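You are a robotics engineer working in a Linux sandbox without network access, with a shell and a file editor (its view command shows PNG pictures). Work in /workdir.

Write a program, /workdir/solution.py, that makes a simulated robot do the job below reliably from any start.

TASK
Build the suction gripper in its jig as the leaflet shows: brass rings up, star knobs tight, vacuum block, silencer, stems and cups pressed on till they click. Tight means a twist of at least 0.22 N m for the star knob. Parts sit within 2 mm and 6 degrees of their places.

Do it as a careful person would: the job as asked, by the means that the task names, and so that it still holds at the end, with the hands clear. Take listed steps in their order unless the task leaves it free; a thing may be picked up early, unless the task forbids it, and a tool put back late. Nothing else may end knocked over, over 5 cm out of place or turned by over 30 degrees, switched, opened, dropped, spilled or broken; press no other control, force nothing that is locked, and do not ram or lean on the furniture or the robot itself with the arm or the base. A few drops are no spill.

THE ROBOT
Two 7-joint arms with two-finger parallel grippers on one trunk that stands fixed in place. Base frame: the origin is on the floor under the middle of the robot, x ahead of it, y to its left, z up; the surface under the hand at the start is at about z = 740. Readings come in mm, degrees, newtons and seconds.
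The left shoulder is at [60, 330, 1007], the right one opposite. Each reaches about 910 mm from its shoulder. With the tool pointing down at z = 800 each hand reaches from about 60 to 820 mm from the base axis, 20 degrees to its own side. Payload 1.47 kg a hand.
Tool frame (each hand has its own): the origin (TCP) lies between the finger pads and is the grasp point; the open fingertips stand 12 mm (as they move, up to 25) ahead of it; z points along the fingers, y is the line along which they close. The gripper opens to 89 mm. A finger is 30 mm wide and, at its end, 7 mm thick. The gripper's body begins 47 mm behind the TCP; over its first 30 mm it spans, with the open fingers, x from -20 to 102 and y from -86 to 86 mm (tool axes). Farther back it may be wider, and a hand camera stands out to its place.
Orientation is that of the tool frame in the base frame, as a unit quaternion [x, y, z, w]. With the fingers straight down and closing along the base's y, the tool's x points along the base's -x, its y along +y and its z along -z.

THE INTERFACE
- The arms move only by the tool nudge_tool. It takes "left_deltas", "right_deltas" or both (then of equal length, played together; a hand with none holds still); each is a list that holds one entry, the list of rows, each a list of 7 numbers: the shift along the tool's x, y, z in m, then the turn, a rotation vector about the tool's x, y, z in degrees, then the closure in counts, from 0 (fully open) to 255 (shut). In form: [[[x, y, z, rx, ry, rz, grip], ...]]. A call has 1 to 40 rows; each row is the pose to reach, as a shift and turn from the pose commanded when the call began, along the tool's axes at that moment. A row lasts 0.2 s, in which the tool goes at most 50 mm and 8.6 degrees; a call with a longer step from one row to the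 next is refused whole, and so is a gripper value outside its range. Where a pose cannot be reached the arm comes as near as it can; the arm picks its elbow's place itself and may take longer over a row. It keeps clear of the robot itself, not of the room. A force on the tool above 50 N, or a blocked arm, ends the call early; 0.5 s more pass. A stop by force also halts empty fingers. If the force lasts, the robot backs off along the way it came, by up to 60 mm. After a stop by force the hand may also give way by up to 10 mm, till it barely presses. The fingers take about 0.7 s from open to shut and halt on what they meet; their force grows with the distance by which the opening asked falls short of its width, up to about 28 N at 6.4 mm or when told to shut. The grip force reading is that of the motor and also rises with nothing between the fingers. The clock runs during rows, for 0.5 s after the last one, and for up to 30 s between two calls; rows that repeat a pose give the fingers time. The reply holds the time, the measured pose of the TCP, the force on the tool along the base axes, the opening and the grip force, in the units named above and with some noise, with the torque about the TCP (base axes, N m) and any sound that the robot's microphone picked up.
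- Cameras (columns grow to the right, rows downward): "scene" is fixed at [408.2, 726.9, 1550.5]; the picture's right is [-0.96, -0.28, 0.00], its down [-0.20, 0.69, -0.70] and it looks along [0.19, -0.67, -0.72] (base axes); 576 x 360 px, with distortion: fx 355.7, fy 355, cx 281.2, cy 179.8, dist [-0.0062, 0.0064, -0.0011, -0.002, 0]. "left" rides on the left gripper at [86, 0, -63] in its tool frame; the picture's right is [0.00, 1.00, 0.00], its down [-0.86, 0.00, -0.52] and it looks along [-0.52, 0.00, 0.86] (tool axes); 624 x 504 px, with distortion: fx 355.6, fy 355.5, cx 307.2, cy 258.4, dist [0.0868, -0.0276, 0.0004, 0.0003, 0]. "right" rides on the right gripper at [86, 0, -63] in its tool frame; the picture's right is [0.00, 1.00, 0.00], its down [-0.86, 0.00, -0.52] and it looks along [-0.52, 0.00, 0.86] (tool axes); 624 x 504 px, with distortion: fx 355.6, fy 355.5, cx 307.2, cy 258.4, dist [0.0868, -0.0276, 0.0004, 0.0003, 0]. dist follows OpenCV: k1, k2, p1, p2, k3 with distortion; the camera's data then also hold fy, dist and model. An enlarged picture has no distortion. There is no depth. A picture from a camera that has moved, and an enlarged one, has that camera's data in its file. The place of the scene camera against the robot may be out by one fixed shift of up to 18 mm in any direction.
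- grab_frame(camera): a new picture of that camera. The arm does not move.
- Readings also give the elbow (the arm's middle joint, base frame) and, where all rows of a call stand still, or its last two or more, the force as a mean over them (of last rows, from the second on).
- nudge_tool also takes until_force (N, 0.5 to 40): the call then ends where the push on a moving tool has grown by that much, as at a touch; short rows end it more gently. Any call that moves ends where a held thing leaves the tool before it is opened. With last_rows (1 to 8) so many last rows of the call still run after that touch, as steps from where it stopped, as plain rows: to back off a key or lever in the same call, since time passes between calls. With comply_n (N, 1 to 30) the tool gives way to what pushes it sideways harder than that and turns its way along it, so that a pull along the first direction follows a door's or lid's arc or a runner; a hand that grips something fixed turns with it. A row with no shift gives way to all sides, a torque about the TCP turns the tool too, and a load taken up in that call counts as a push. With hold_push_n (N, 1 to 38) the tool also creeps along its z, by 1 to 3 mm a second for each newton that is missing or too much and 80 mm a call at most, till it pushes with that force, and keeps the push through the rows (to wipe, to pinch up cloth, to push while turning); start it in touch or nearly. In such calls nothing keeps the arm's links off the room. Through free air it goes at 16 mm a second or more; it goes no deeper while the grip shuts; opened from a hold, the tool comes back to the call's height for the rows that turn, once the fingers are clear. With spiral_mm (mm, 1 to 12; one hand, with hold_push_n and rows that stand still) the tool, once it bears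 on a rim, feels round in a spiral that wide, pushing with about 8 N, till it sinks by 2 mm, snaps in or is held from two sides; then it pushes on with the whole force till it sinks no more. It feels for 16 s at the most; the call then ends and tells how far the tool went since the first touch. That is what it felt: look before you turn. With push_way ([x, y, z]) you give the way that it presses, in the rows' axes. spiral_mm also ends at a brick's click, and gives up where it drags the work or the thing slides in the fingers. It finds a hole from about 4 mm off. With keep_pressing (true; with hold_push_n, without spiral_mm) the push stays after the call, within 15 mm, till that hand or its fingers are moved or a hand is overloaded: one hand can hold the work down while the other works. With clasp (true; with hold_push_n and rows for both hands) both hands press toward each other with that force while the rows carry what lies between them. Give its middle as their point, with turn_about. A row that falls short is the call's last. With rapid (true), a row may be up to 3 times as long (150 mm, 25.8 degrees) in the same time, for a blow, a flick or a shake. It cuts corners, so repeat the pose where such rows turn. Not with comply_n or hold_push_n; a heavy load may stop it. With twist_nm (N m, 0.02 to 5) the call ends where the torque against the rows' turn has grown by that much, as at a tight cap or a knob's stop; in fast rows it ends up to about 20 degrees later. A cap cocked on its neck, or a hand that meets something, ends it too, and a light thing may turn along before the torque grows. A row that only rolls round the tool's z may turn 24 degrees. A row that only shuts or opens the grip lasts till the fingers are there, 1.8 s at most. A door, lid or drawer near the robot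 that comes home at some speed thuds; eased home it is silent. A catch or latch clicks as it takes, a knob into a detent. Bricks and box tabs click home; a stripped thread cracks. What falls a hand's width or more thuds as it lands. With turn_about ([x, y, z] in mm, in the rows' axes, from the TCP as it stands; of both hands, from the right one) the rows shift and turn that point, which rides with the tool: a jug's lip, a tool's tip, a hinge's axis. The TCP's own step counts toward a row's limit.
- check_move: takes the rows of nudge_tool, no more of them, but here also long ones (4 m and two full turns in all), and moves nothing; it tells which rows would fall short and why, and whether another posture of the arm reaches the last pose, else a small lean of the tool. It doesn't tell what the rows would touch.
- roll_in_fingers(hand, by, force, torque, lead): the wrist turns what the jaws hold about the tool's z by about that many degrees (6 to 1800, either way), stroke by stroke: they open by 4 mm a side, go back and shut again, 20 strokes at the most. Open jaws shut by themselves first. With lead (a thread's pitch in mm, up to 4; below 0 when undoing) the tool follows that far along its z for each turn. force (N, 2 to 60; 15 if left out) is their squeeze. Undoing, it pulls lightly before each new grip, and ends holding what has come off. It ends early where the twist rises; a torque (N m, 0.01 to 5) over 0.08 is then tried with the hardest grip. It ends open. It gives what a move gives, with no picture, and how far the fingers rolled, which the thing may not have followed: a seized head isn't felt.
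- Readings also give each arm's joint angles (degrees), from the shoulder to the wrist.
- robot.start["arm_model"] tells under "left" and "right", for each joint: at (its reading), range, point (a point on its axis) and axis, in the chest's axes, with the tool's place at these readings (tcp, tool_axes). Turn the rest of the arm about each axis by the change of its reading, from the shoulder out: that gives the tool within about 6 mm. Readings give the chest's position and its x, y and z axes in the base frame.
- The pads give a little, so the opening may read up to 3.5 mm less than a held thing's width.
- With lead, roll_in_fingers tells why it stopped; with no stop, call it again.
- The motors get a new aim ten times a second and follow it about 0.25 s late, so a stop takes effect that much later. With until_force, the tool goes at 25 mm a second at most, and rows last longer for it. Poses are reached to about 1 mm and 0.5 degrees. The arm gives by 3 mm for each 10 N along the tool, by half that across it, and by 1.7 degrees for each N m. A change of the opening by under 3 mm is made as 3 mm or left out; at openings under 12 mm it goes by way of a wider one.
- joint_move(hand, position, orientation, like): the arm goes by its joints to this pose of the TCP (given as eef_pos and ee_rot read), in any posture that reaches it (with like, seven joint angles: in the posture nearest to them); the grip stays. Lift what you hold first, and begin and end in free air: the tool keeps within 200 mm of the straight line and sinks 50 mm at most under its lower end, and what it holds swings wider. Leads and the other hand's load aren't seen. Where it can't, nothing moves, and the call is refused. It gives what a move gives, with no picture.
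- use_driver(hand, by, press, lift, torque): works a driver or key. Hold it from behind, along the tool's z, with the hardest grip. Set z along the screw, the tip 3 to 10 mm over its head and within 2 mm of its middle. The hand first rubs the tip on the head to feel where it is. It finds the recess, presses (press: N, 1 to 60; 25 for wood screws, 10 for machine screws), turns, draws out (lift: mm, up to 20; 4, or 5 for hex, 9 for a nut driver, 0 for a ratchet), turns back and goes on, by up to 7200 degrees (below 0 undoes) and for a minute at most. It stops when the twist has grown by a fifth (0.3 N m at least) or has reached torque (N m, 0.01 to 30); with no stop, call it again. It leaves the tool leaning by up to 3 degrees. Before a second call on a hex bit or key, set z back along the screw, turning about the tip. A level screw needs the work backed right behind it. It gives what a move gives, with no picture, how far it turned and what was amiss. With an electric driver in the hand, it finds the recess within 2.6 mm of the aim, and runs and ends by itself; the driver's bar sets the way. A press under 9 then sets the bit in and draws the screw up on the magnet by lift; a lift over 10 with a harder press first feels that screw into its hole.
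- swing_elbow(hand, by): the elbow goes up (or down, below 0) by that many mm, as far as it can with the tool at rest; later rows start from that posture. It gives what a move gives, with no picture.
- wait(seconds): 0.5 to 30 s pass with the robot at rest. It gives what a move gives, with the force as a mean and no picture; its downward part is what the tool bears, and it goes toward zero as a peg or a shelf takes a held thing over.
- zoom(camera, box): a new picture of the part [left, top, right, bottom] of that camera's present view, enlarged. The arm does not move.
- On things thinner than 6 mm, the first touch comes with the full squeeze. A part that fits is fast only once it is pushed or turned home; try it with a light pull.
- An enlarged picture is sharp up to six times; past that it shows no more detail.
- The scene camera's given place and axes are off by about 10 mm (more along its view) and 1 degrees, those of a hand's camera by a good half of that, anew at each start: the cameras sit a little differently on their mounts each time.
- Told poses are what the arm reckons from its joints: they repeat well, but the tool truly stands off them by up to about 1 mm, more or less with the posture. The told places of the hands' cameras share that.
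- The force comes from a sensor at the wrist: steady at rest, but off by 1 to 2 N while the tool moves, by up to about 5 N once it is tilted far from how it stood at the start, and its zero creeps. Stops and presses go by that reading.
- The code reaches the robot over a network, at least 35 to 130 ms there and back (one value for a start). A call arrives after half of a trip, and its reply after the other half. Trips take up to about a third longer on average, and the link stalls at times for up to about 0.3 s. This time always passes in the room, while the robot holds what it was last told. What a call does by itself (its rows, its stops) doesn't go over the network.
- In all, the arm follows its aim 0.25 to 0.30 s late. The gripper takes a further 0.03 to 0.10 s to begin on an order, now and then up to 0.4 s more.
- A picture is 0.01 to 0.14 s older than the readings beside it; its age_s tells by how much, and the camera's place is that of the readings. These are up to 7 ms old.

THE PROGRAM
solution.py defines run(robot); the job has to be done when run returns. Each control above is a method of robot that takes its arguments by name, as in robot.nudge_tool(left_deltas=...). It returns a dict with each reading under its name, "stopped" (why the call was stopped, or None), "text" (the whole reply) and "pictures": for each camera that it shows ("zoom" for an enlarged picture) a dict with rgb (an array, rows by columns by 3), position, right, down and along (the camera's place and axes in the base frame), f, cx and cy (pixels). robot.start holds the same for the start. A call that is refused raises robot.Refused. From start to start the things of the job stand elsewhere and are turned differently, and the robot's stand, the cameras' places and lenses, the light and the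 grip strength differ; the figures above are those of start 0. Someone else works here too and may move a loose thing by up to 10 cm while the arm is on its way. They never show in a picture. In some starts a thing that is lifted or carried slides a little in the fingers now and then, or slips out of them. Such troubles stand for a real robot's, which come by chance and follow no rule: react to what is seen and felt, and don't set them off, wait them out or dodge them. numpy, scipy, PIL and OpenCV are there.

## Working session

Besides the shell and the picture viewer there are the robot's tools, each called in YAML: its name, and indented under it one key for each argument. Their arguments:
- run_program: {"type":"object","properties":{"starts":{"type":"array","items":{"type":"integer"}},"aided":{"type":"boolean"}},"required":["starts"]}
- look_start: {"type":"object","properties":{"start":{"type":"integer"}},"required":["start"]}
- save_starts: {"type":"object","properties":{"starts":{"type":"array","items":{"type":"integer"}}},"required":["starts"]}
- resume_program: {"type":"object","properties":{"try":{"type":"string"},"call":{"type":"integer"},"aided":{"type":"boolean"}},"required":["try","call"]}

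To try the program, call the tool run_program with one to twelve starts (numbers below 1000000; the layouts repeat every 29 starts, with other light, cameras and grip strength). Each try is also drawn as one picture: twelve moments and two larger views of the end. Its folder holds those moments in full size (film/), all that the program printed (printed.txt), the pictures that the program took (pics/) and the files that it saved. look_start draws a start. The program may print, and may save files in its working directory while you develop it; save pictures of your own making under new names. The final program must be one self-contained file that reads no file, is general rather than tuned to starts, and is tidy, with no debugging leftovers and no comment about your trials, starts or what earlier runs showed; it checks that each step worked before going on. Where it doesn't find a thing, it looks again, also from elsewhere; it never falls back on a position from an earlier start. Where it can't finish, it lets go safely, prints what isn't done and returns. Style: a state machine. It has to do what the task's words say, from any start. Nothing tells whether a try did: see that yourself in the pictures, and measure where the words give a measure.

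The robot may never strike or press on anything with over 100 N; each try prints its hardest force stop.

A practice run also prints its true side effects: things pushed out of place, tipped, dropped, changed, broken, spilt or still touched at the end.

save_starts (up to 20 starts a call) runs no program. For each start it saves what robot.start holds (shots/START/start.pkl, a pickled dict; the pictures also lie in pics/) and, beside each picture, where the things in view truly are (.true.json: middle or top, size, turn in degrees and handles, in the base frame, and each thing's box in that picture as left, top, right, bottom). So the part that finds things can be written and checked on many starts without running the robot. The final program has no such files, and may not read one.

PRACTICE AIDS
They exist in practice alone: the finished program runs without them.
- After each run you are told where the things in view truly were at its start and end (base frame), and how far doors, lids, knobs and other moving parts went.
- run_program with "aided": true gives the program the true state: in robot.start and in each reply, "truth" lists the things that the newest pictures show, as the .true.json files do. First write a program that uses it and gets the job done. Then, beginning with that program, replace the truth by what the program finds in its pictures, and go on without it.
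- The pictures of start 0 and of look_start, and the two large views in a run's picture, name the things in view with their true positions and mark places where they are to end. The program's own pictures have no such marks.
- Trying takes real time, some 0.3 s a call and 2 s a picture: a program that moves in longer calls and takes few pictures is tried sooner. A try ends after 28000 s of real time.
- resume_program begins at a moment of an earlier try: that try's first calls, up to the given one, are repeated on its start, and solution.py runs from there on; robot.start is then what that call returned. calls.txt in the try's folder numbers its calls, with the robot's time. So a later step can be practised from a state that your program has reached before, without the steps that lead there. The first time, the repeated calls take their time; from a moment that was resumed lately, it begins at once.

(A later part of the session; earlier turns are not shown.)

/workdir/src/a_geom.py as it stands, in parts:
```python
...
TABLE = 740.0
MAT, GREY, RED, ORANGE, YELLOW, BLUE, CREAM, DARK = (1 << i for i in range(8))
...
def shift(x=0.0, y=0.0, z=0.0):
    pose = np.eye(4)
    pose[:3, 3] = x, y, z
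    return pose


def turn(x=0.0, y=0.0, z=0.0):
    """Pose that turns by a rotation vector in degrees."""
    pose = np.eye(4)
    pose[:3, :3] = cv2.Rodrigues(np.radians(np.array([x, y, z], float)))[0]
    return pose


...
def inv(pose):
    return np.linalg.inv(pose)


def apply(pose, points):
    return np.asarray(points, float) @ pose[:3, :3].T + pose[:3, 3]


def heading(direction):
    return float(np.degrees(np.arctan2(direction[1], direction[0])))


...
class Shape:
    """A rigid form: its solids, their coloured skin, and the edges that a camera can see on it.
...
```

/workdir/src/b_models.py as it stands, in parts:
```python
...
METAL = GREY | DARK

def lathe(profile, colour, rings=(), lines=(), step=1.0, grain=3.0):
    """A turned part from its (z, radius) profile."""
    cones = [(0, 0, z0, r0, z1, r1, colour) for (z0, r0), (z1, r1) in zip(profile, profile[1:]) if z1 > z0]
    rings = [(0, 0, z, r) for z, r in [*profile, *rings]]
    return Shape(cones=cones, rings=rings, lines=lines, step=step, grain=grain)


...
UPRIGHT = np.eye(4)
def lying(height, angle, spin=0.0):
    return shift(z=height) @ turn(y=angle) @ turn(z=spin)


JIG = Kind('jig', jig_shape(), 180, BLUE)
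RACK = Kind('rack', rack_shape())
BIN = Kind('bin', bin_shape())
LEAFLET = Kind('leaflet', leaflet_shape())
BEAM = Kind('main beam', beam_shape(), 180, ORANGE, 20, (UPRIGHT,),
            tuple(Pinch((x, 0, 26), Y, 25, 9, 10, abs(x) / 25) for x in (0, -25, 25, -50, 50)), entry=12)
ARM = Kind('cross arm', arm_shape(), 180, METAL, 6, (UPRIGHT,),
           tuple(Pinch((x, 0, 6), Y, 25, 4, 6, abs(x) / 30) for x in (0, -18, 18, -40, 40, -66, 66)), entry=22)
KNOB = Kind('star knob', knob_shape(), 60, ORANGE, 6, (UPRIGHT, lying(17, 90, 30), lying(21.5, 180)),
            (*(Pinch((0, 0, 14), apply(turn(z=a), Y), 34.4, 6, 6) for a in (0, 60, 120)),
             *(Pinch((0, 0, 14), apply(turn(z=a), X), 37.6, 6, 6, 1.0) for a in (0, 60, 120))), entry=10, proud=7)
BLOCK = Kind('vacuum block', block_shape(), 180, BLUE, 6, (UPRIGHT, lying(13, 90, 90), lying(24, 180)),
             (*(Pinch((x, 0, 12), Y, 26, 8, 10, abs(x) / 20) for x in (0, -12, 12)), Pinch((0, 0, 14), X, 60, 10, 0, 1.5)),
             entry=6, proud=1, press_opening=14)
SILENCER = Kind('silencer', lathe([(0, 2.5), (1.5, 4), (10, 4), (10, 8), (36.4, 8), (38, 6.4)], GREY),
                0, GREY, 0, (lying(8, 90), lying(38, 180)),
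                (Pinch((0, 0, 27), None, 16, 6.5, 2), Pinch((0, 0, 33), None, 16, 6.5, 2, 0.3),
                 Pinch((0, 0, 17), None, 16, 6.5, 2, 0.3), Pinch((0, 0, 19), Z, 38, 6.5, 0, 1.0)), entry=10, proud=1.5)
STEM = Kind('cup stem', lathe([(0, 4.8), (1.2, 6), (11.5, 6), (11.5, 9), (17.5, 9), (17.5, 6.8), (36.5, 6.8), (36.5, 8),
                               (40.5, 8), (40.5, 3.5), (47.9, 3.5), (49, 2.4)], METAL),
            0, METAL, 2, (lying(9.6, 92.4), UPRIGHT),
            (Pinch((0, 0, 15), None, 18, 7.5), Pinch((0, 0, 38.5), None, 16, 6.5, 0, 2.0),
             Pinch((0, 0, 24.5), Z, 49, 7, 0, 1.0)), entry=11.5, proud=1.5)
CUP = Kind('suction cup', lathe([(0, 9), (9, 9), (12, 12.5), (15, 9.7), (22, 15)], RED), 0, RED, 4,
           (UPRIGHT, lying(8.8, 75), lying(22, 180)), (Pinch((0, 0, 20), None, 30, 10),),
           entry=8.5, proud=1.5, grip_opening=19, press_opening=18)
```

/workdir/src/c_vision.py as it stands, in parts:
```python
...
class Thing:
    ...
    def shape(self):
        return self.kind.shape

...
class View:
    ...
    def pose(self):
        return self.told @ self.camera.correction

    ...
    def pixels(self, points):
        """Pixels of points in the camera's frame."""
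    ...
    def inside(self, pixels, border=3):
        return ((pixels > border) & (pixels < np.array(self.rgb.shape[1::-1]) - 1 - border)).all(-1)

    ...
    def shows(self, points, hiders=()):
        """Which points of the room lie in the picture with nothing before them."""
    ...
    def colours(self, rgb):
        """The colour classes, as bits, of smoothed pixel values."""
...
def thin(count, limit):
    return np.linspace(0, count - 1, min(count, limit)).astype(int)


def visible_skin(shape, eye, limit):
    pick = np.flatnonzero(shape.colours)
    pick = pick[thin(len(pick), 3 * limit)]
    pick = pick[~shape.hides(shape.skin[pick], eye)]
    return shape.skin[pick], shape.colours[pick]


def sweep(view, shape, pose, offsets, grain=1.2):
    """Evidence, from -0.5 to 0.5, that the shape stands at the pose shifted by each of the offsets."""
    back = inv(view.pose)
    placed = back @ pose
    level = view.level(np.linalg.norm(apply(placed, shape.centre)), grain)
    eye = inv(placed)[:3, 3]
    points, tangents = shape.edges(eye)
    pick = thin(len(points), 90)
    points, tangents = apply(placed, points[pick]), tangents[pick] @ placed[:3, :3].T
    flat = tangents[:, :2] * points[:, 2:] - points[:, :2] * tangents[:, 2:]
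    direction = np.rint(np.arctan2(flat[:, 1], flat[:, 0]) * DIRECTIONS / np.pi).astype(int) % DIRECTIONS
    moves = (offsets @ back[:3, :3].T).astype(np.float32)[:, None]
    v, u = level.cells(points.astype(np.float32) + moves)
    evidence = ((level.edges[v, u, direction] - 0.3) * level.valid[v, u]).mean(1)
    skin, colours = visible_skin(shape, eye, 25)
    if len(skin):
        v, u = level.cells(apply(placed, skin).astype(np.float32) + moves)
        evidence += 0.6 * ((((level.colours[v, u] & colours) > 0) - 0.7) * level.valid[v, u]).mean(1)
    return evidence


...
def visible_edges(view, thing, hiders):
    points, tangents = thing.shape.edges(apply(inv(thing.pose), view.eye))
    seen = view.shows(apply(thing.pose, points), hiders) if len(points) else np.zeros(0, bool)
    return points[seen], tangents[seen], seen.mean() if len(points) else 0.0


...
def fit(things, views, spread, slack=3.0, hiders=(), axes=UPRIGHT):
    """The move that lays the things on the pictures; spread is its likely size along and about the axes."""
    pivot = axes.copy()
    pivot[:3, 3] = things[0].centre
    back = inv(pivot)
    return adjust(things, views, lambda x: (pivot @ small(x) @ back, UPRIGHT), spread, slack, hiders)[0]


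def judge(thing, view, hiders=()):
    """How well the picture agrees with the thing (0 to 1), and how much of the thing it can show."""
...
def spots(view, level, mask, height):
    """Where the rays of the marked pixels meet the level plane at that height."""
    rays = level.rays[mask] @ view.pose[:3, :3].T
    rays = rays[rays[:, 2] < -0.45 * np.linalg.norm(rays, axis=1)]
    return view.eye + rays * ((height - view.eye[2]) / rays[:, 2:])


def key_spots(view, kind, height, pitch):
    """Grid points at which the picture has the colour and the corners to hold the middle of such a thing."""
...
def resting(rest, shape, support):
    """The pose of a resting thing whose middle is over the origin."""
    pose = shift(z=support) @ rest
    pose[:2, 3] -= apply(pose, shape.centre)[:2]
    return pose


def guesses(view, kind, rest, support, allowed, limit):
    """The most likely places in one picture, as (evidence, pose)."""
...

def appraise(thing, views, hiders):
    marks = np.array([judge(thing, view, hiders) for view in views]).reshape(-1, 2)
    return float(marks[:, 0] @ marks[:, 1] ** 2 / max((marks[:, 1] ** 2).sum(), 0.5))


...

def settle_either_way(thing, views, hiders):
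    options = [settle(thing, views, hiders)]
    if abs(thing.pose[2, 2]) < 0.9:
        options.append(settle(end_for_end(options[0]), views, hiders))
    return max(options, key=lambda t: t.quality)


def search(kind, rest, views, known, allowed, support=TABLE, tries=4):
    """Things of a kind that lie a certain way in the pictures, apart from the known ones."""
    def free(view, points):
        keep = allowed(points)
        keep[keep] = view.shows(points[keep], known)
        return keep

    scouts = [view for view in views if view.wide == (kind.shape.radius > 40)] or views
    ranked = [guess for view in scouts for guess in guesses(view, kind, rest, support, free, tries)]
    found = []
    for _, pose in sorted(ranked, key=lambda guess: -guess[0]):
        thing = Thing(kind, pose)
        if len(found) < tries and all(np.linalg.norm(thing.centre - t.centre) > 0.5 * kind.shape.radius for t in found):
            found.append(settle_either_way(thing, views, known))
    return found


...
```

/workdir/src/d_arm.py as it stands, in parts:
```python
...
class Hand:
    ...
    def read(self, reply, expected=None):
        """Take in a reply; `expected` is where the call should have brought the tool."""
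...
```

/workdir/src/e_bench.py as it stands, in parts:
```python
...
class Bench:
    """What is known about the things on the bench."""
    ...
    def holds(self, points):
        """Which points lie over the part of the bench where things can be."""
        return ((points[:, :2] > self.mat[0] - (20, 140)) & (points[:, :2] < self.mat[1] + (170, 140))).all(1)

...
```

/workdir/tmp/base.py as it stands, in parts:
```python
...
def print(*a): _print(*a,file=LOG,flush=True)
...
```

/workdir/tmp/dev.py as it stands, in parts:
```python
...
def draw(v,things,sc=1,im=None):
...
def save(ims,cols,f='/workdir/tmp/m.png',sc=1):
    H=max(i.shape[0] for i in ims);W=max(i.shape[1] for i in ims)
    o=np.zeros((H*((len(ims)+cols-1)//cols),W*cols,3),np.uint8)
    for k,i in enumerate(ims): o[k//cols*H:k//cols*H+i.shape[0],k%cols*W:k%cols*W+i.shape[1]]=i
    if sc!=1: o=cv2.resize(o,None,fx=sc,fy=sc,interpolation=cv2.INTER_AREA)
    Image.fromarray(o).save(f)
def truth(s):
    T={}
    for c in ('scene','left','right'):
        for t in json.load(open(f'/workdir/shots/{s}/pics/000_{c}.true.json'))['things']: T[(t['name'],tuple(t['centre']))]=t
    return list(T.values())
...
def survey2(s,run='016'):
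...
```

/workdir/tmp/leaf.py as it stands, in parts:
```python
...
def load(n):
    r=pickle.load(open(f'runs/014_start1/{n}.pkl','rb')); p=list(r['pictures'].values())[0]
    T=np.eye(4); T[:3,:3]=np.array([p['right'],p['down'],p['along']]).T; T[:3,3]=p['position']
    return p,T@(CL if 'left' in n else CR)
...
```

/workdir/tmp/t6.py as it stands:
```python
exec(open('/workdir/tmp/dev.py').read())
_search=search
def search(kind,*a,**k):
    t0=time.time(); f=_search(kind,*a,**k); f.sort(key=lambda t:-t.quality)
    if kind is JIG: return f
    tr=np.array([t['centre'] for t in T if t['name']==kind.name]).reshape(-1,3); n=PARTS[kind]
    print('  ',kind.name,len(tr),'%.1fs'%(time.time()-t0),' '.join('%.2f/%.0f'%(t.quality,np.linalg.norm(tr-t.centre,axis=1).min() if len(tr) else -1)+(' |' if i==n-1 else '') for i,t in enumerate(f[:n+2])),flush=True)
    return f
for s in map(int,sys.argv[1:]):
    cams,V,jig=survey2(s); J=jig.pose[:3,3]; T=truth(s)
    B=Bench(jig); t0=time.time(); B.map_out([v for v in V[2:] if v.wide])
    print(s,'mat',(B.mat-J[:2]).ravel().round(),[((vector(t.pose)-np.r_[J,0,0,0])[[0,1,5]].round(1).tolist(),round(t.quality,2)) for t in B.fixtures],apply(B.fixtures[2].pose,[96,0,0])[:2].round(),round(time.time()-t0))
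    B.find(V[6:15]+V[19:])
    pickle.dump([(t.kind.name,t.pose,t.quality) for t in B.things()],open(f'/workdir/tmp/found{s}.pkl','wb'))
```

View /workdir/tmp/m.png

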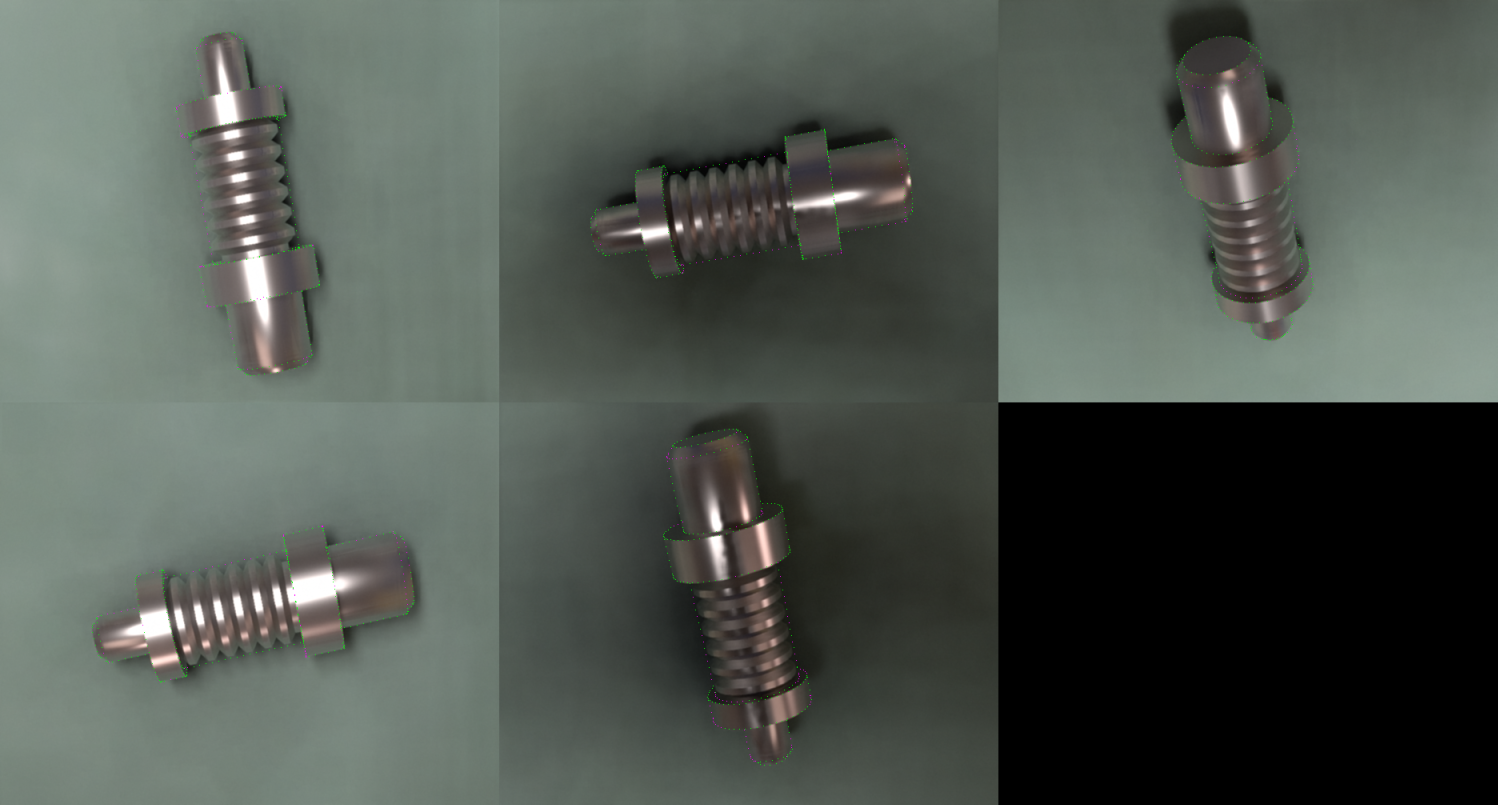

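```bash
cd /workdir; python3 - <<'EOF'
s=open('src/b_models.py').read()
s=s.replace("(40.5, 8), (40.5, 3.5), (47.9, 3.5), (49, 2.4)], METAL),","(40.5, 8), (40.5, 3.5), (47.9, 3.5), (49, 2.4)], METAL,\n                              ribs=[(z, 6.8) for z in (20.5, 22.5, 26.5, 28.5, 32.5, 34.5)]),")
s=s.replace('''def lathe(profile, colour, rings=(), lines=(), step=1.0, grain=3.0):''','''def lathe(profile, colour, ribs=()):''')
s=s.replace('''    rings = [(0, 0, z, r) for z, r in [*profile, *rings]]
    return Shape(cones=cones, rings=rings, lines=lines, step=step, grain=grain)''','''    return Shape(cones=cones, rings=[(0, 0, z, r) for z, r in [*profile, *ribs]], step=1.0, grain=3.0)''')
open('src/b_models.py','w').write(s)
s=open('src/c_vision.py').read()
a=s.index('def appraise'); b=s.index('def search')
s=s[:a]+'''def best_view(thing, views, hiders):
    """The picture that shows the thing best, if any shows enough of it."""
    shares = [visible_edges(view, thing, hiders)[2] for view in views]
    merits = [share ** 3 * view.focal[0] / np.linalg.norm(view.eye - thing.centre) for view, share in zip(views, shares)]
    best = int(np.argmax(merits))
    return views[best] if shares[best] > 0.35 else None


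def settle(thing, view, hiders, slack=2.0, lift=0.1, lean=0.05):
    """The thing fitted to the picture; by default as one that rests on a level surface."""
    spread = (slack, slack, lift, lean, lean, 60 * slack / thing.shape.radius)
    result = Thing(thing.kind, fit([thing], [view], spread, slack, hiders) @ thing.pose)
    quality, share = judge(result, view, hiders)
    result.quality = quality * min(1.0, share / 0.6)
    return result


def about(point, move):
    return shift(*point) @ move @ shift(*-np.asarray(point))


def grid(*ticks):
    return np.array(list(itertools.product(*ticks)), float)


def sharpen(thing, view, turns, offsets):
    """The best of the thing's poses after one of the turns (about its middle) and one of the shifts."""
    poses = [about(thing.centre, move) @ thing.pose for move in turns]
    grain = max(0.6, thing.shape.radius / 90)
    evidence = np.array([sweep(view, thing.shape, pose, offsets, grain, 160) for pose in poses])
    row, column = np.unravel_index(evidence.argmax(), evidence.shape)
    return Thing(thing.kind, shift(*offsets[column]) @ poses[row])


def locate(thing, views, hiders):
    """A resting thing whose place is roughly known, fitted to the best picture; a lying one may be end for end."""
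    view = best_view(thing, views, hiders)
    if view is None:
        return Thing(thing.kind, thing.pose, 0.0)
    if abs(thing.pose[2, 2]) > 0.9:
        turns = [turn(z=a) for a in np.arange(-2, 3) * 100 / thing.shape.radius] if thing.kind.period else [UPRIGHT]
        return settle(sharpen(thing, view, turns, grid(np.arange(-7, 8), np.arange(-7, 8), [0])), view, hiders)
    reach = round(0.9 * thing.shape.radius)
    offsets = apply(turn(z=heading(thing.pose[:, 2])), grid(np.arange(-reach, reach + 1), np.arange(-5, 6), [0]))
    ends = [sharpen(thing, view, [turn(z=end + a) for a in range(-12, 13, 4)], offsets) for end in (0, 180)]
    return max((settle(end, view, hiders, 1.5) for end in ends), key=lambda t: t.quality)


'''+s[b:]
s=s.replace("found.append(settle_either_way(thing, views, known))","found.append(locate(thing, views, known))")
s=s.replace("def sweep(view, shape, pose, offsets, grain=1.2):","def sweep(view, shape, pose, offsets, grain, count=90):").replace("pick = thin(len(points), 90)","pick = thin(len(points), count)")
open('src/c_vision.py','w').write(s)
s=open('src/e_bench.py').read()
s=s.replace("settle_either_way","locate")
open('src/e_bench.py','w').write(s)
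EOF
python3 tmp/t6.py 2 6 9 10 > tmp/o1 2>&1 & python3 tmp/t6.py 11 12 19 > tmp/o2 2>&1; wait; cat tmp/o1 tmp/o2 | grep -v mat | sort -s -k1,2
```

```text
   cross arm 2 7.9s 0.83/2 0.74/3 | 0.38/397 0.34/433
   cross arm 2 7.9s 0.77/1 0.66/0 | 0.13/237 0.11/60
   cross arm 2 12.3s 0.90/2 0.83/1 | 0.16/70 0.15/416
   cross arm 2 7.8s 0.98/1 0.89/1 | 0.26/133 0.25/98
   cross arm 2 11.0s 0.81/2 0.74/2 | 0.33/54 0.22/64
   cross arm 2 11.3s 0.99/1 0.83/1 | 0.37/53 0.22/227
   cross arm 2 12.4s 0.85/1 0.85/1 | 0.39/64 0.37/453
   cup stem 4 13.0s 0.75/1 0.60/1 0.58/1 0.47/1 | 0.33/292 0.29/25
   cup stem 4 17.4s 0.64/2 0.64/1 0.53/1 0.53/11 | 0.42/1 0.27/91
   cup stem 4 11.9s 0.78/2 0.75/3 0.69/1 0.56/1 | 0.47/8 0.28/162
   cup stem 4 10.6s 0.54/1 0.45/2 0.38/1 0.32/454 | 0.30/464 0.26/159
   cup stem 4 16.6s 0.76/2 0.53/2 0.53/3 0.38/18 | 0.35/71 0.33/13
   cup stem 4 15.4s 0.65/1 0.52/1 0.36/172 0.35/573 | 0.27/60 0.21/396
   cup stem 4 14.0s 0.64/1 0.43/8 0.43/1 0.40/3 | 0.33/12 0.27/11
   main beam 1 5.6s 0.74/2 | 0.38/556 0.32/449
   main beam 1 6.4s 0.84/1 | 0.65/492 0.58/437
   main beam 1 7.6s 0.72/1 | 0.33/453 0.27/401
   main beam 1 4.6s 0.80/1 | 0.44/432 0.37/490
   main beam 1 7.5s 0.86/2 | 0.39/347 0.36/261
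   main beam 1 7.6s 0.92/0 | 0.43/539 0.43/482
   main beam 1 6.2s 0.72/1 | 0.36/329 0.25/399
   silencer 1 5.4s 0.81/1 | 0.43/232 0.42/68
   silencer 1 7.8s 0.71/0 | 0.43/346 0.33/114
   silencer 1 8.0s 0.79/1 | 0.56/308 0.46/227
   silencer 1 5.3s 0.78/1 | 0.41/340 0.35/397
   silencer 1 7.7s 0.75/2 | 0.50/243 0.48/336
   silencer 1 6.4s 0.60/1 | 0.49/125 0.48/158
   silencer 1 6.0s 0.73/1 | 0.56/301 0.55/300
   star knob 2 2.0s 0.94/2 0.92/2 | 0.01/502 0.01/709
   star knob 2 1.5s 0.85/1 0.82/2 | 0.81/2
   star knob 2 2.2s 0.95/1 0.85/1 | 0.84/1 0.36/6
   star knob 2 1.0s 0.97/1 0.89/1 | 0.27/9
   star knob 2 3.0s 0.78/1 0.75/1 | 0.75/1 0.35/8
   star knob 2 2.8s 0.94/1 0.90/1 | 0.38/4 0.00/445
   star knob 2 2.6s 0.96/1 0.85/1 | 0.82/1 0.00/550
   suction cup 4 1.3s 0.86/2 0.80/1 0.67/1 0.65/1 | 0.64/1 0.56/2
   suction cup 4 0.9s 0.82/0 0.66/1 0.62/0 0.60/1 | 0.60/1 0.60/1
   suction cup 4 1.4s 0.95/1 0.72/1 0.71/1 0.71/1 | 0.57/2 0.50/1
   suction cup 4 1.3s 0.71/1 0.57/1 0.49/2 0.48/2 | 0.46/1 0.45/2
   suction cup 4 1.6s 0.79/1 0.62/2 0.61/2 0.50/3 | 0.49/3 0.48/3
   suction cup 4 1.0s 0.92/1 0.90/1 0.67/1 0.65/1 | 0.65/1 0.61/1
   suction cup 4 0.8s 0.85/0 0.73/1 0.71/1 0.70/1 | 0.70/1 0.48/1
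   vacuum block 1 2.2s 0.84/1 | 0.02/200 0.00/215
   vacuum block 1 2.4s 0.78/1 | 0.01/383 0.00/447
   vacuum block 1 3.1s 0.97/1 | 0.01/337 0.00/301
   vacuum block 1 2.6s 0.86/2 | 0.01/218 0.01/228
   vacuum block 1 3.3s 0.80/2 | 0.05/238 0.00/87
   vacuum block 1 3.4s 0.92/1 | 0.01/152 0.00/146
   vacuum block 1 3.7s 0.77/2 | 0.04/330 0.01/496
```

```bash
cd /workdir; cat > tmp/t11.py <<'EOF'
exec(open('/workdir/tmp/dev.py').read())
K={k.name:k for k in (BEAM,ARM,KNOB,BLOCK,SILENCER,STEM,CUP,JIG,RACK,BIN,LEAFLET)}
ims=[]
for s in (2,6,9,10,11,12,19):
    cams,V,jig=survey2(s); O=V[6:15]+V[19:]
    F=[Thing(K[n],p,q) for n,p,q in pickle.load(open(f'/workdir/tmp/found{s}.pkl','rb')) if n not in('cup stem',)]
    for t in truth(s):
        if t['name']=='cup stem':
            c=np.array(t['centre'])
            p=Thing(STEM,shift(c[0],c[1])@turn(z=t['yaw']+90)@resting(STEM.rests[0],STEM.shape,TABLE))
            p=max((settle(q,best_view(q,O,F),F) for q in (Thing(STEM,about(p.centre,turn(z=a))@p.pose) for a in (0,90,180,270))),key=lambda t:t.quality)
            v=best_view(p,O,F); l=locate(p,O,F)
            ev=sweep(v,STEM.shape,p.pose,grid([-1,0,1],[-1,0,1],[0]),1.2).max(); ev2=sweep(v,STEM.shape,p.pose,grid([-1,0,1],[-1,0,1],[0]),.6,160).max()
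            sk,co=visible_skin(STEM.shape,apply(inv(p.pose),v.eye),60); u,w=np.rint(v.pixels(apply(inv(v.pose)@p.pose,sk))).astype(int).T; ok=v.inside(np.c_[u,w])
            col=np.mean(v.colours(255*v.soft[w[ok],u[ok]]**2)&METAL>0)
            ks=key_spots(v,STEM,749,2.0); near=np.linalg.norm(ks-p.centre,axis=1).min()
            print(s,v.name,v.wide,'q %.2f locate %.2f/%.1f ev %.2f %.2f colour %.2f key %.1f of %d share %.2f noise %.4f'%(p.quality,l.quality,np.linalg.norm(l.centre-p.centre),ev,ev2,col,near,len(ks),judge(p,v,F)[1],v.noise))
EOF
python3 tmp/t11.py
```

```text
2 v010 False q 0.49 locate 0.50/1.4 ev 0.32 0.30 colour 0.51 key 0.9 of 2945 share 1.00 noise 0.0035
2 v010 False q 0.66 locate 0.67/0.0 ev 0.33 0.36 colour 0.73 key 0.6 of 2945 share 1.00 noise 0.0035
2 v010 False q 0.60 locate 0.59/0.0 ev 0.24 0.34 colour 0.66 key 0.5 of 2945 share 1.00 noise 0.0035
2 v011 False q 0.51 locate 0.57/0.4 ev 0.11 0.05 colour 0.67 key 0.9 of 5129 share 1.00 noise 0.0034
6 v010 False q 0.61 locate 0.62/0.0 ev 0.31 0.30 colour 0.74 key 1.2 of 1985 share 0.95 noise 0.0024
6 v008 False q 0.42 locate 0.41/0.3 ev 0.18 0.10 colour 0.56 key 0.8 of 9230 share 1.00 noise 0.0023
6 v008 False q 0.65 locate 0.59/1.2 ev 0.31 0.28 colour 0.75 key 0.9 of 9230 share 1.00 noise 0.0023
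6 v010 False q 0.57 locate 0.63/0.2 ev 0.20 0.20 colour 0.74 key 0.6 of 1985 share 1.00 noise 0.0024
9 v010 False q 0.69 locate 0.68/0.0 ev 0.37 0.34 colour 0.70 key 0.9 of 2825 share 1.00 noise 0.0019
9 v021 False q 0.66 locate 0.83/0.3 ev 0.24 0.27 colour 0.78 key 1.1 of 5675 share 1.00 noise 0.0019
9 v013 False q 0.56 locate 0.56/0.0 ev 0.33 0.37 colour 0.59 key 0.6 of 1094 share 1.00 noise 0.0017
9 v014 False q 0.59 locate 0.78/3.9 ev 0.20 0.30 colour 0.74 key 0.6 of 2682 share 0.88 noise 0.0016
10 v007 False q 0.56 locate 0.48/0.4 ev 0.35 0.27 colour 0.65 key 0.9 of 3421 share 1.00 noise 0.0036
10 v013 False q 0.67 locate 0.66/0.0 ev 0.28 0.23 colour 0.85 key 0.7 of 599 share 1.00 noise 0.0033
10 v010 False q 0.34 locate 0.43/2.9 ev 0.33 0.16 colour 0.63 key 1.2 of 2305 share 1.00 noise 0.0036
10 v010 False q 0.36 locate 0.46/1.3 ev 0.17 0.06 colour 0.57 key 1.2 of 2305 share 1.00 noise 0.0036
11 v013 False q 0.54 locate 0.53/0.7 ev 0.24 0.28 colour 0.60 key 0.7 of 1129 share 1.00 noise 0.0015
11 v008 False q 0.41 locate 0.54/1.5 ev 0.28 0.26 colour 0.56 key 0.8 of 5907 share 1.00 noise 0.0012
11 v010 False q 0.76 locate 0.76/0.0 ev 0.30 0.43 colour 0.85 key 0.5 of 2635 share 1.00 noise 0.0016
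11 v007 False q 0.64 locate 0.63/0.1 ev 0.19 0.31 colour 0.68 key 1.3 of 4034 share 1.00 noise 0.0016
12 v010 False q 0.64 locate 0.65/0.0 ev 0.29 0.28 colour 0.79 key 1.0 of 3503 share 1.00 noise 0.0020
12 v013 False q 0.57 locate 0.58/0.4 ev 0.33 0.33 colour 0.71 key 0.9 of 1496 share 1.00 noise 0.0017
12 v013 False q 0.36 locate 0.58/1.1 ev 0.09 0.09 colour 0.75 key 0.7 of 1496 share 1.00 noise 0.0017
12 v013 False q 0.56 locate 0.50/1.5 ev 0.24 0.18 colour 0.68 key 0.5 of 1496 share 1.00 noise 0.0017
19 v011 False q 0.54 locate 0.64/0.1 ev 0.44 0.33 colour 0.81 key 1.0 of 3855 share 1.00 noise 0.0015
19 v007 False q 0.42 locate 0.42/1.3 ev 0.39 0.30 colour 0.72 key 1.2 of 4630 share 0.93 noise 0.0019
19 v010 False q 0.67 locate 0.66/0.1 ev 0.24 0.30 colour 0.79 key 0.7 of 3079 share 1.00 noise 0.0018
19 v007 False q 0.43 locate 0.43/0.0 ev 0.29 0.23 colour 0.50 key 1.1 of 4630 share 1.00 noise 0.0019
```

```bash
cd /workdir; sed -i 's/(40.5, 8), (40.5, 3.5), (47.9, 3.5), (49, 2.4)\], METAL,/(40.5, 8), (40.5, 3.5), (47.9, 3.5), (49, 2.4)], 0,/' src/b_models.py; grep -n "47.9" src/b_models.py
python3 tmp/t6.py 2 6 9 10 > tmp/o1 2>&1 & python3 tmp/t6.py 11 12 19 > tmp/o2 2>&1; wait; cat tmp/o1 tmp/o2 | grep -E "stem|Err"
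```

```text
173:                               (40.5, 8), (40.5, 3.5), (47.9, 3.5), (49, 2.4)], 0,
   cup stem 4 15.6s 0.75/1 0.75/1 0.72/1 0.37/41 | 0.35/18 0.35/112
   cup stem 4 14.8s 0.70/1 0.63/2 0.60/1 0.58/0 | 0.43/9 0.37/14
   cup stem 4 14.9s 0.80/1 0.76/1 0.48/19 0.45/17 | 0.44/15 0.39/18
   cup stem 4 10.9s 0.66/1 0.65/1 0.58/2 0.35/78 | 0.32/374 0.31/151
   cup stem 4 10.8s 0.74/2 0.74/2 0.73/2 0.46/4 | 0.37/71 0.36/15
   cup stem 4 14.5s 0.71/1 0.66/1 0.54/4 0.37/122 | 0.37/60 0.34/361
   cup stem 4 15.2s 0.70/1 0.64/1 0.56/4 0.50/3 | 0.50/3 0.34/130
```

```bash
cd /workdir; python3 - <<'EOF'
s=open('src/b_models.py').read()
s=s.replace("0, METAL, 2, (lying(9.6, 92.4), UPRIGHT),","0, 0, 0, (lying(9.6, 92.4),),")
open('src/b_models.py','w').write(s)
s=open('src/c_vision.py').read()
a=s.index('def best_view')
s=s[:a]+'''def rib_guesses(view, kind, rest, support, allowed, limit):
    """The places at which one picture shows the ribs of a lying stem, as (evidence, pose)."""
    pitch, spacing, height = 0.6, 3.0, support + 14
    level = view.level(400, 6.0)
    points = spots(view, level, level.valid, height)
    points = points[np.linalg.norm(points - view.eye, axis=1) < 0.95 * view.focal[0]]
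    if len(points) < 10:
        return []
    x, y = np.meshgrid(*(np.arange(low, high, pitch) for low, high in zip(points.min(0)[:2], points.max(0)[:2])))
    plane = np.stack([x, y, height + 0 * x], -1)
    source = view.pixels(apply(inv(view.pose), plane)).astype(np.float32)
    flat = cv2.remap(view.soft.mean(2), source, None, cv2.INTER_LINEAR, borderMode=cv2.BORDER_REPLICATE)
    fine = (flat - cv2.GaussianBlur(flat, (0, 0), 2.0)) * view.inside(source)
    u, v = np.meshgrid(*[pitch * np.arange(-20, 21)] * 2)
    yaws, evidence = np.arange(0, 180, 10), []
    for yaw in np.radians(yaws):
        along, across = u * np.cos(yaw) + v * np.sin(yaw), v * np.cos(yaw) - u * np.sin(yaw)
        window = np.exp(-0.5 * ((along / 6) ** 2 + (across / 2.5) ** 2))
        window /= window.sum()
        waves = [cv2.filter2D(fine, -1, window * wave(2 * np.pi * along / spacing)) for wave in (np.cos, np.sin)]
        evidence.append(np.hypot(*waves) / (np.sqrt(np.abs(cv2.filter2D(fine ** 2, -1, window))) + 0.006))
    best = np.max(evidence, axis=0)
    peaks = (best > 0.17) & (best == cv2.dilate(best, np.ones((25, 25))))
    points, turns, marks = plane[peaks], yaws[np.array(evidence)[:, peaks].argmax(0)], best[peaks]
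    start = resting(rest, kind.shape, support)
    order = [i for i in np.argsort(-marks) if allowed(view, points[[i]])[0]]
    return [(marks[i], shift(*points[i, :2]) @ turn(z=turns[i]) @ start) for i in order[:limit]]


'''+s[a:]
a=s.index("    if abs(thing.pose[2, 2]) > 0.9:\n        turns"); b=s.index('def search')
s=s[:a]+'''    turns = np.arange(-2, 3) * 100 / thing.shape.radius
    ends = (0,) if abs(thing.pose[2, 2]) > 0.9 else (0, 180)
    offsets = grid(np.arange(-7, 8), np.arange(-7, 8), [0])
    options = [sharpen(thing, view, [turn(z=end + a) for a in turns], offsets) for end in ends]
    return max((settle(option, view, hiders) for option in options), key=lambda t: t.quality)


'''+s[b:]
s=s.replace("""    ranked = [guess for view in scouts for guess in guesses(view, kind, rest, support, free, tries)]""","""    guesser = rib_guesses if kind is STEM else guesses
    ranked = [guess for view in scouts for guess in guesser(view, kind, rest, support, free, tries)]""")
open('src/c_vision.py','w').write(s)
EOF
cat > tmp/t12.py <<'EOF'
exec(open('/workdir/tmp/dev.py').read())
K={k.name:k for k in (BEAM,ARM,KNOB,BLOCK,SILENCER,STEM,CUP,JIG,RACK,BIN,LEAFLET)}
for s in map(int,sys.argv[1:]):
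    cams,V,jig=survey2(s); O=V[6:15]+V[19:]
    F=[Thing(K[n],p,q) for n,p,q in pickle.load(open(f'/workdir/tmp/found{s}.pkl','rb')) if n not in('cup stem',)]
    B=Bench(jig); B.mat=jig.pose[:2,3]+np.array([[-230,-500],[170,500]])
    tr=np.array([t['centre'] for t in truth(s) if t['name']=='cup stem']); t0=time.time()
    G=sorted([g for v in O if not v.wide for g in rib_guesses(v,STEM,STEM.rests[0],TABLE,lambda v,P:B.holds(P)&v.shows(P,F),6)],key=lambda g:-g[0])
    d=lambda p:np.linalg.norm(tr-apply(p,STEM.shape.centre),axis=1)
    print(s,'%.1f'%(time.time()-t0),' '.join('%.2f/%d:%.0f'%(e,d(p).argmin(),d(p).min()) for e,p in G[:12]))
    f=sorted(search(STEM,STEM.rests[0],O,F,B.holds,tries=7),key=lambda t:-t.quality)
    print('     ',' '.join('%.2f/%d:%.0f'%(t.quality,d(t.pose).argmin(),d(t.pose).min()) for t in f))
EOF
python3 tmp/t12.py 2 6 9 10 > tmp/o1 2>&1 & python3 tmp/t12.py 11 12 19 > tmp/o2 2>&1; wait; cat tmp/o1 tmp/o2
```

```text
2 8.4 0.48/0:3 0.46/0:3 0.41/1:2 0.40/2:4 0.39/3:3 0.39/3:4 0.30/2:242 0.28/2:289 0.27/2:304 0.27/2:369 0.27/2:331 0.27/2:126
      0.73/2:1 0.72/1:1 0.69/0:1 0.64/3:1 0.19/2:306 0.18/2:235 0.16/2:280
6 8.1 0.41/2:2 0.41/2:3 0.39/0:3 0.38/2:4 0.37/1:2 0.36/1:3 0.36/0:3 0.35/0:2 0.35/1:3 0.33/3:3 0.27/2:79 0.26/1:62
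      0.69/2:1 0.68/3:1 0.66/0:1 0.59/1:1 0.21/2:83 0.15/1:64 0.14/2:71
9 8.2 0.48/3:4 0.47/3:3 0.46/1:4 0.45/1:3 0.43/0:2 0.42/2:5 0.34/0:3 0.31/1:320 0.31/1:316 0.31/1:195 0.30/1:134 0.30/0:316
      0.83/1:1 0.79/0:1 0.78/3:2 0.76/2:1 0.16/1:183 0.08/1:322 0.08/1:318
10 6.7 0.46/0:4 0.44/2:4 0.44/0:3 0.43/0:4 0.39/3:3 0.35/0:396 0.34/1:4 0.33/0:424 0.30/3:6 0.29/0:439 0.29/0:407 0.29/0:454
      0.69/0:1 0.67/3:1 0.66/2:1 0.65/1:2 0.21/0:415 0.20/0:388 0.16/0:431
11 8.0 0.47/1:5 0.45/0:3 0.43/2:1 0.43/3:4 0.42/1:6 0.41/2:3 0.40/0:4 0.38/3:3 0.30/3:51 0.28/1:541 0.28/3:138 0.28/0:22
      0.75/3:2 0.74/1:2 0.73/2:2 0.73/0:2 0.15/1:544 0.15/3:137 0.14/3:48
12 6.8 0.48/2:4 0.36/3:4 0.36/0:344 0.36/0:343 0.36/1:2 0.36/0:343 0.35/0:347 0.34/0:3 0.32/1:165 0.31/1:162 0.30/0:351 0.30/0:344
      0.65/3:1 0.57/1:1 0.52/2:4 0.24/0:349 0.19/0:347 0.16/0:353 0.14/0:348
19 7.9 0.45/0:5 0.44/1:3 0.42/1:296 0.41/3:4 0.41/3:5 0.40/1:305 0.39/1:3 0.39/1:3 0.39/2:1 0.38/1:287 0.38/3:6 0.37/0:5
      0.69/3:1 0.67/2:1 0.64/0:1 0.57/1:3 0.25/1:303 0.20/1:274 0.20/1:285
```

```bash
cd /workdir; cat > tmp/t13.py <<'EOF'
exec(open('/workdir/tmp/dev.py').read())
K={k.name:k for k in (BEAM,ARM,KNOB,BLOCK,SILENCER,STEM,CUP,JIG,RACK,BIN,LEAFLET)}
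ims=[]
for s in (10,11,6):
    cams,V,jig=survey2(s); O=V[6:15]+V[19:]
    F=[Thing(K[n],p,q) for n,p,q in pickle.load(open(f'/workdir/tmp/found{s}.pkl','rb'))]
    for t in F:
        if t.kind is CUP:
            v=best_view(t,O,[f for f in F if f is not t]); u=v.pixels(apply(inv(v.pose),t.centre)).astype(int)
            sk,co=visible_skin(CUP.shape,apply(inv(t.pose),v.eye),60); a,w=np.rint(v.pixels(apply(inv(v.pose)@t.pose,sk))).astype(int).T; ok=v.inside(np.c_[a,w])
            print(s,round(t.quality,2),np.mean(v.colours(255*v.soft[w[ok],a[ok]]**2)&RED>0))
            im=cv2.copyMakeBorder(draw(v,[t],4),200,200,200,200,0)
            ims.append(im[4*u[1]+60:4*u[1]+340,4*u[0]+60:4*u[0]+340])
save(ims,6,sc=0.9)
EOF
python3 tmp/t13.py
```

```text
10 0.71 0.9615384615384616
10 0.57 0.9230769230769231
10 0.49 0.9230769230769231
10 0.46 0.9615384615384616
11 0.79 0.9230769230769231
11 0.62 0.9230769230769231
11 0.5 0.9615384615384616
11 0.47 1.0
6 0.82 1.0
6 0.66 1.0
6 0.62 1.0
6 0.6 1.0
```

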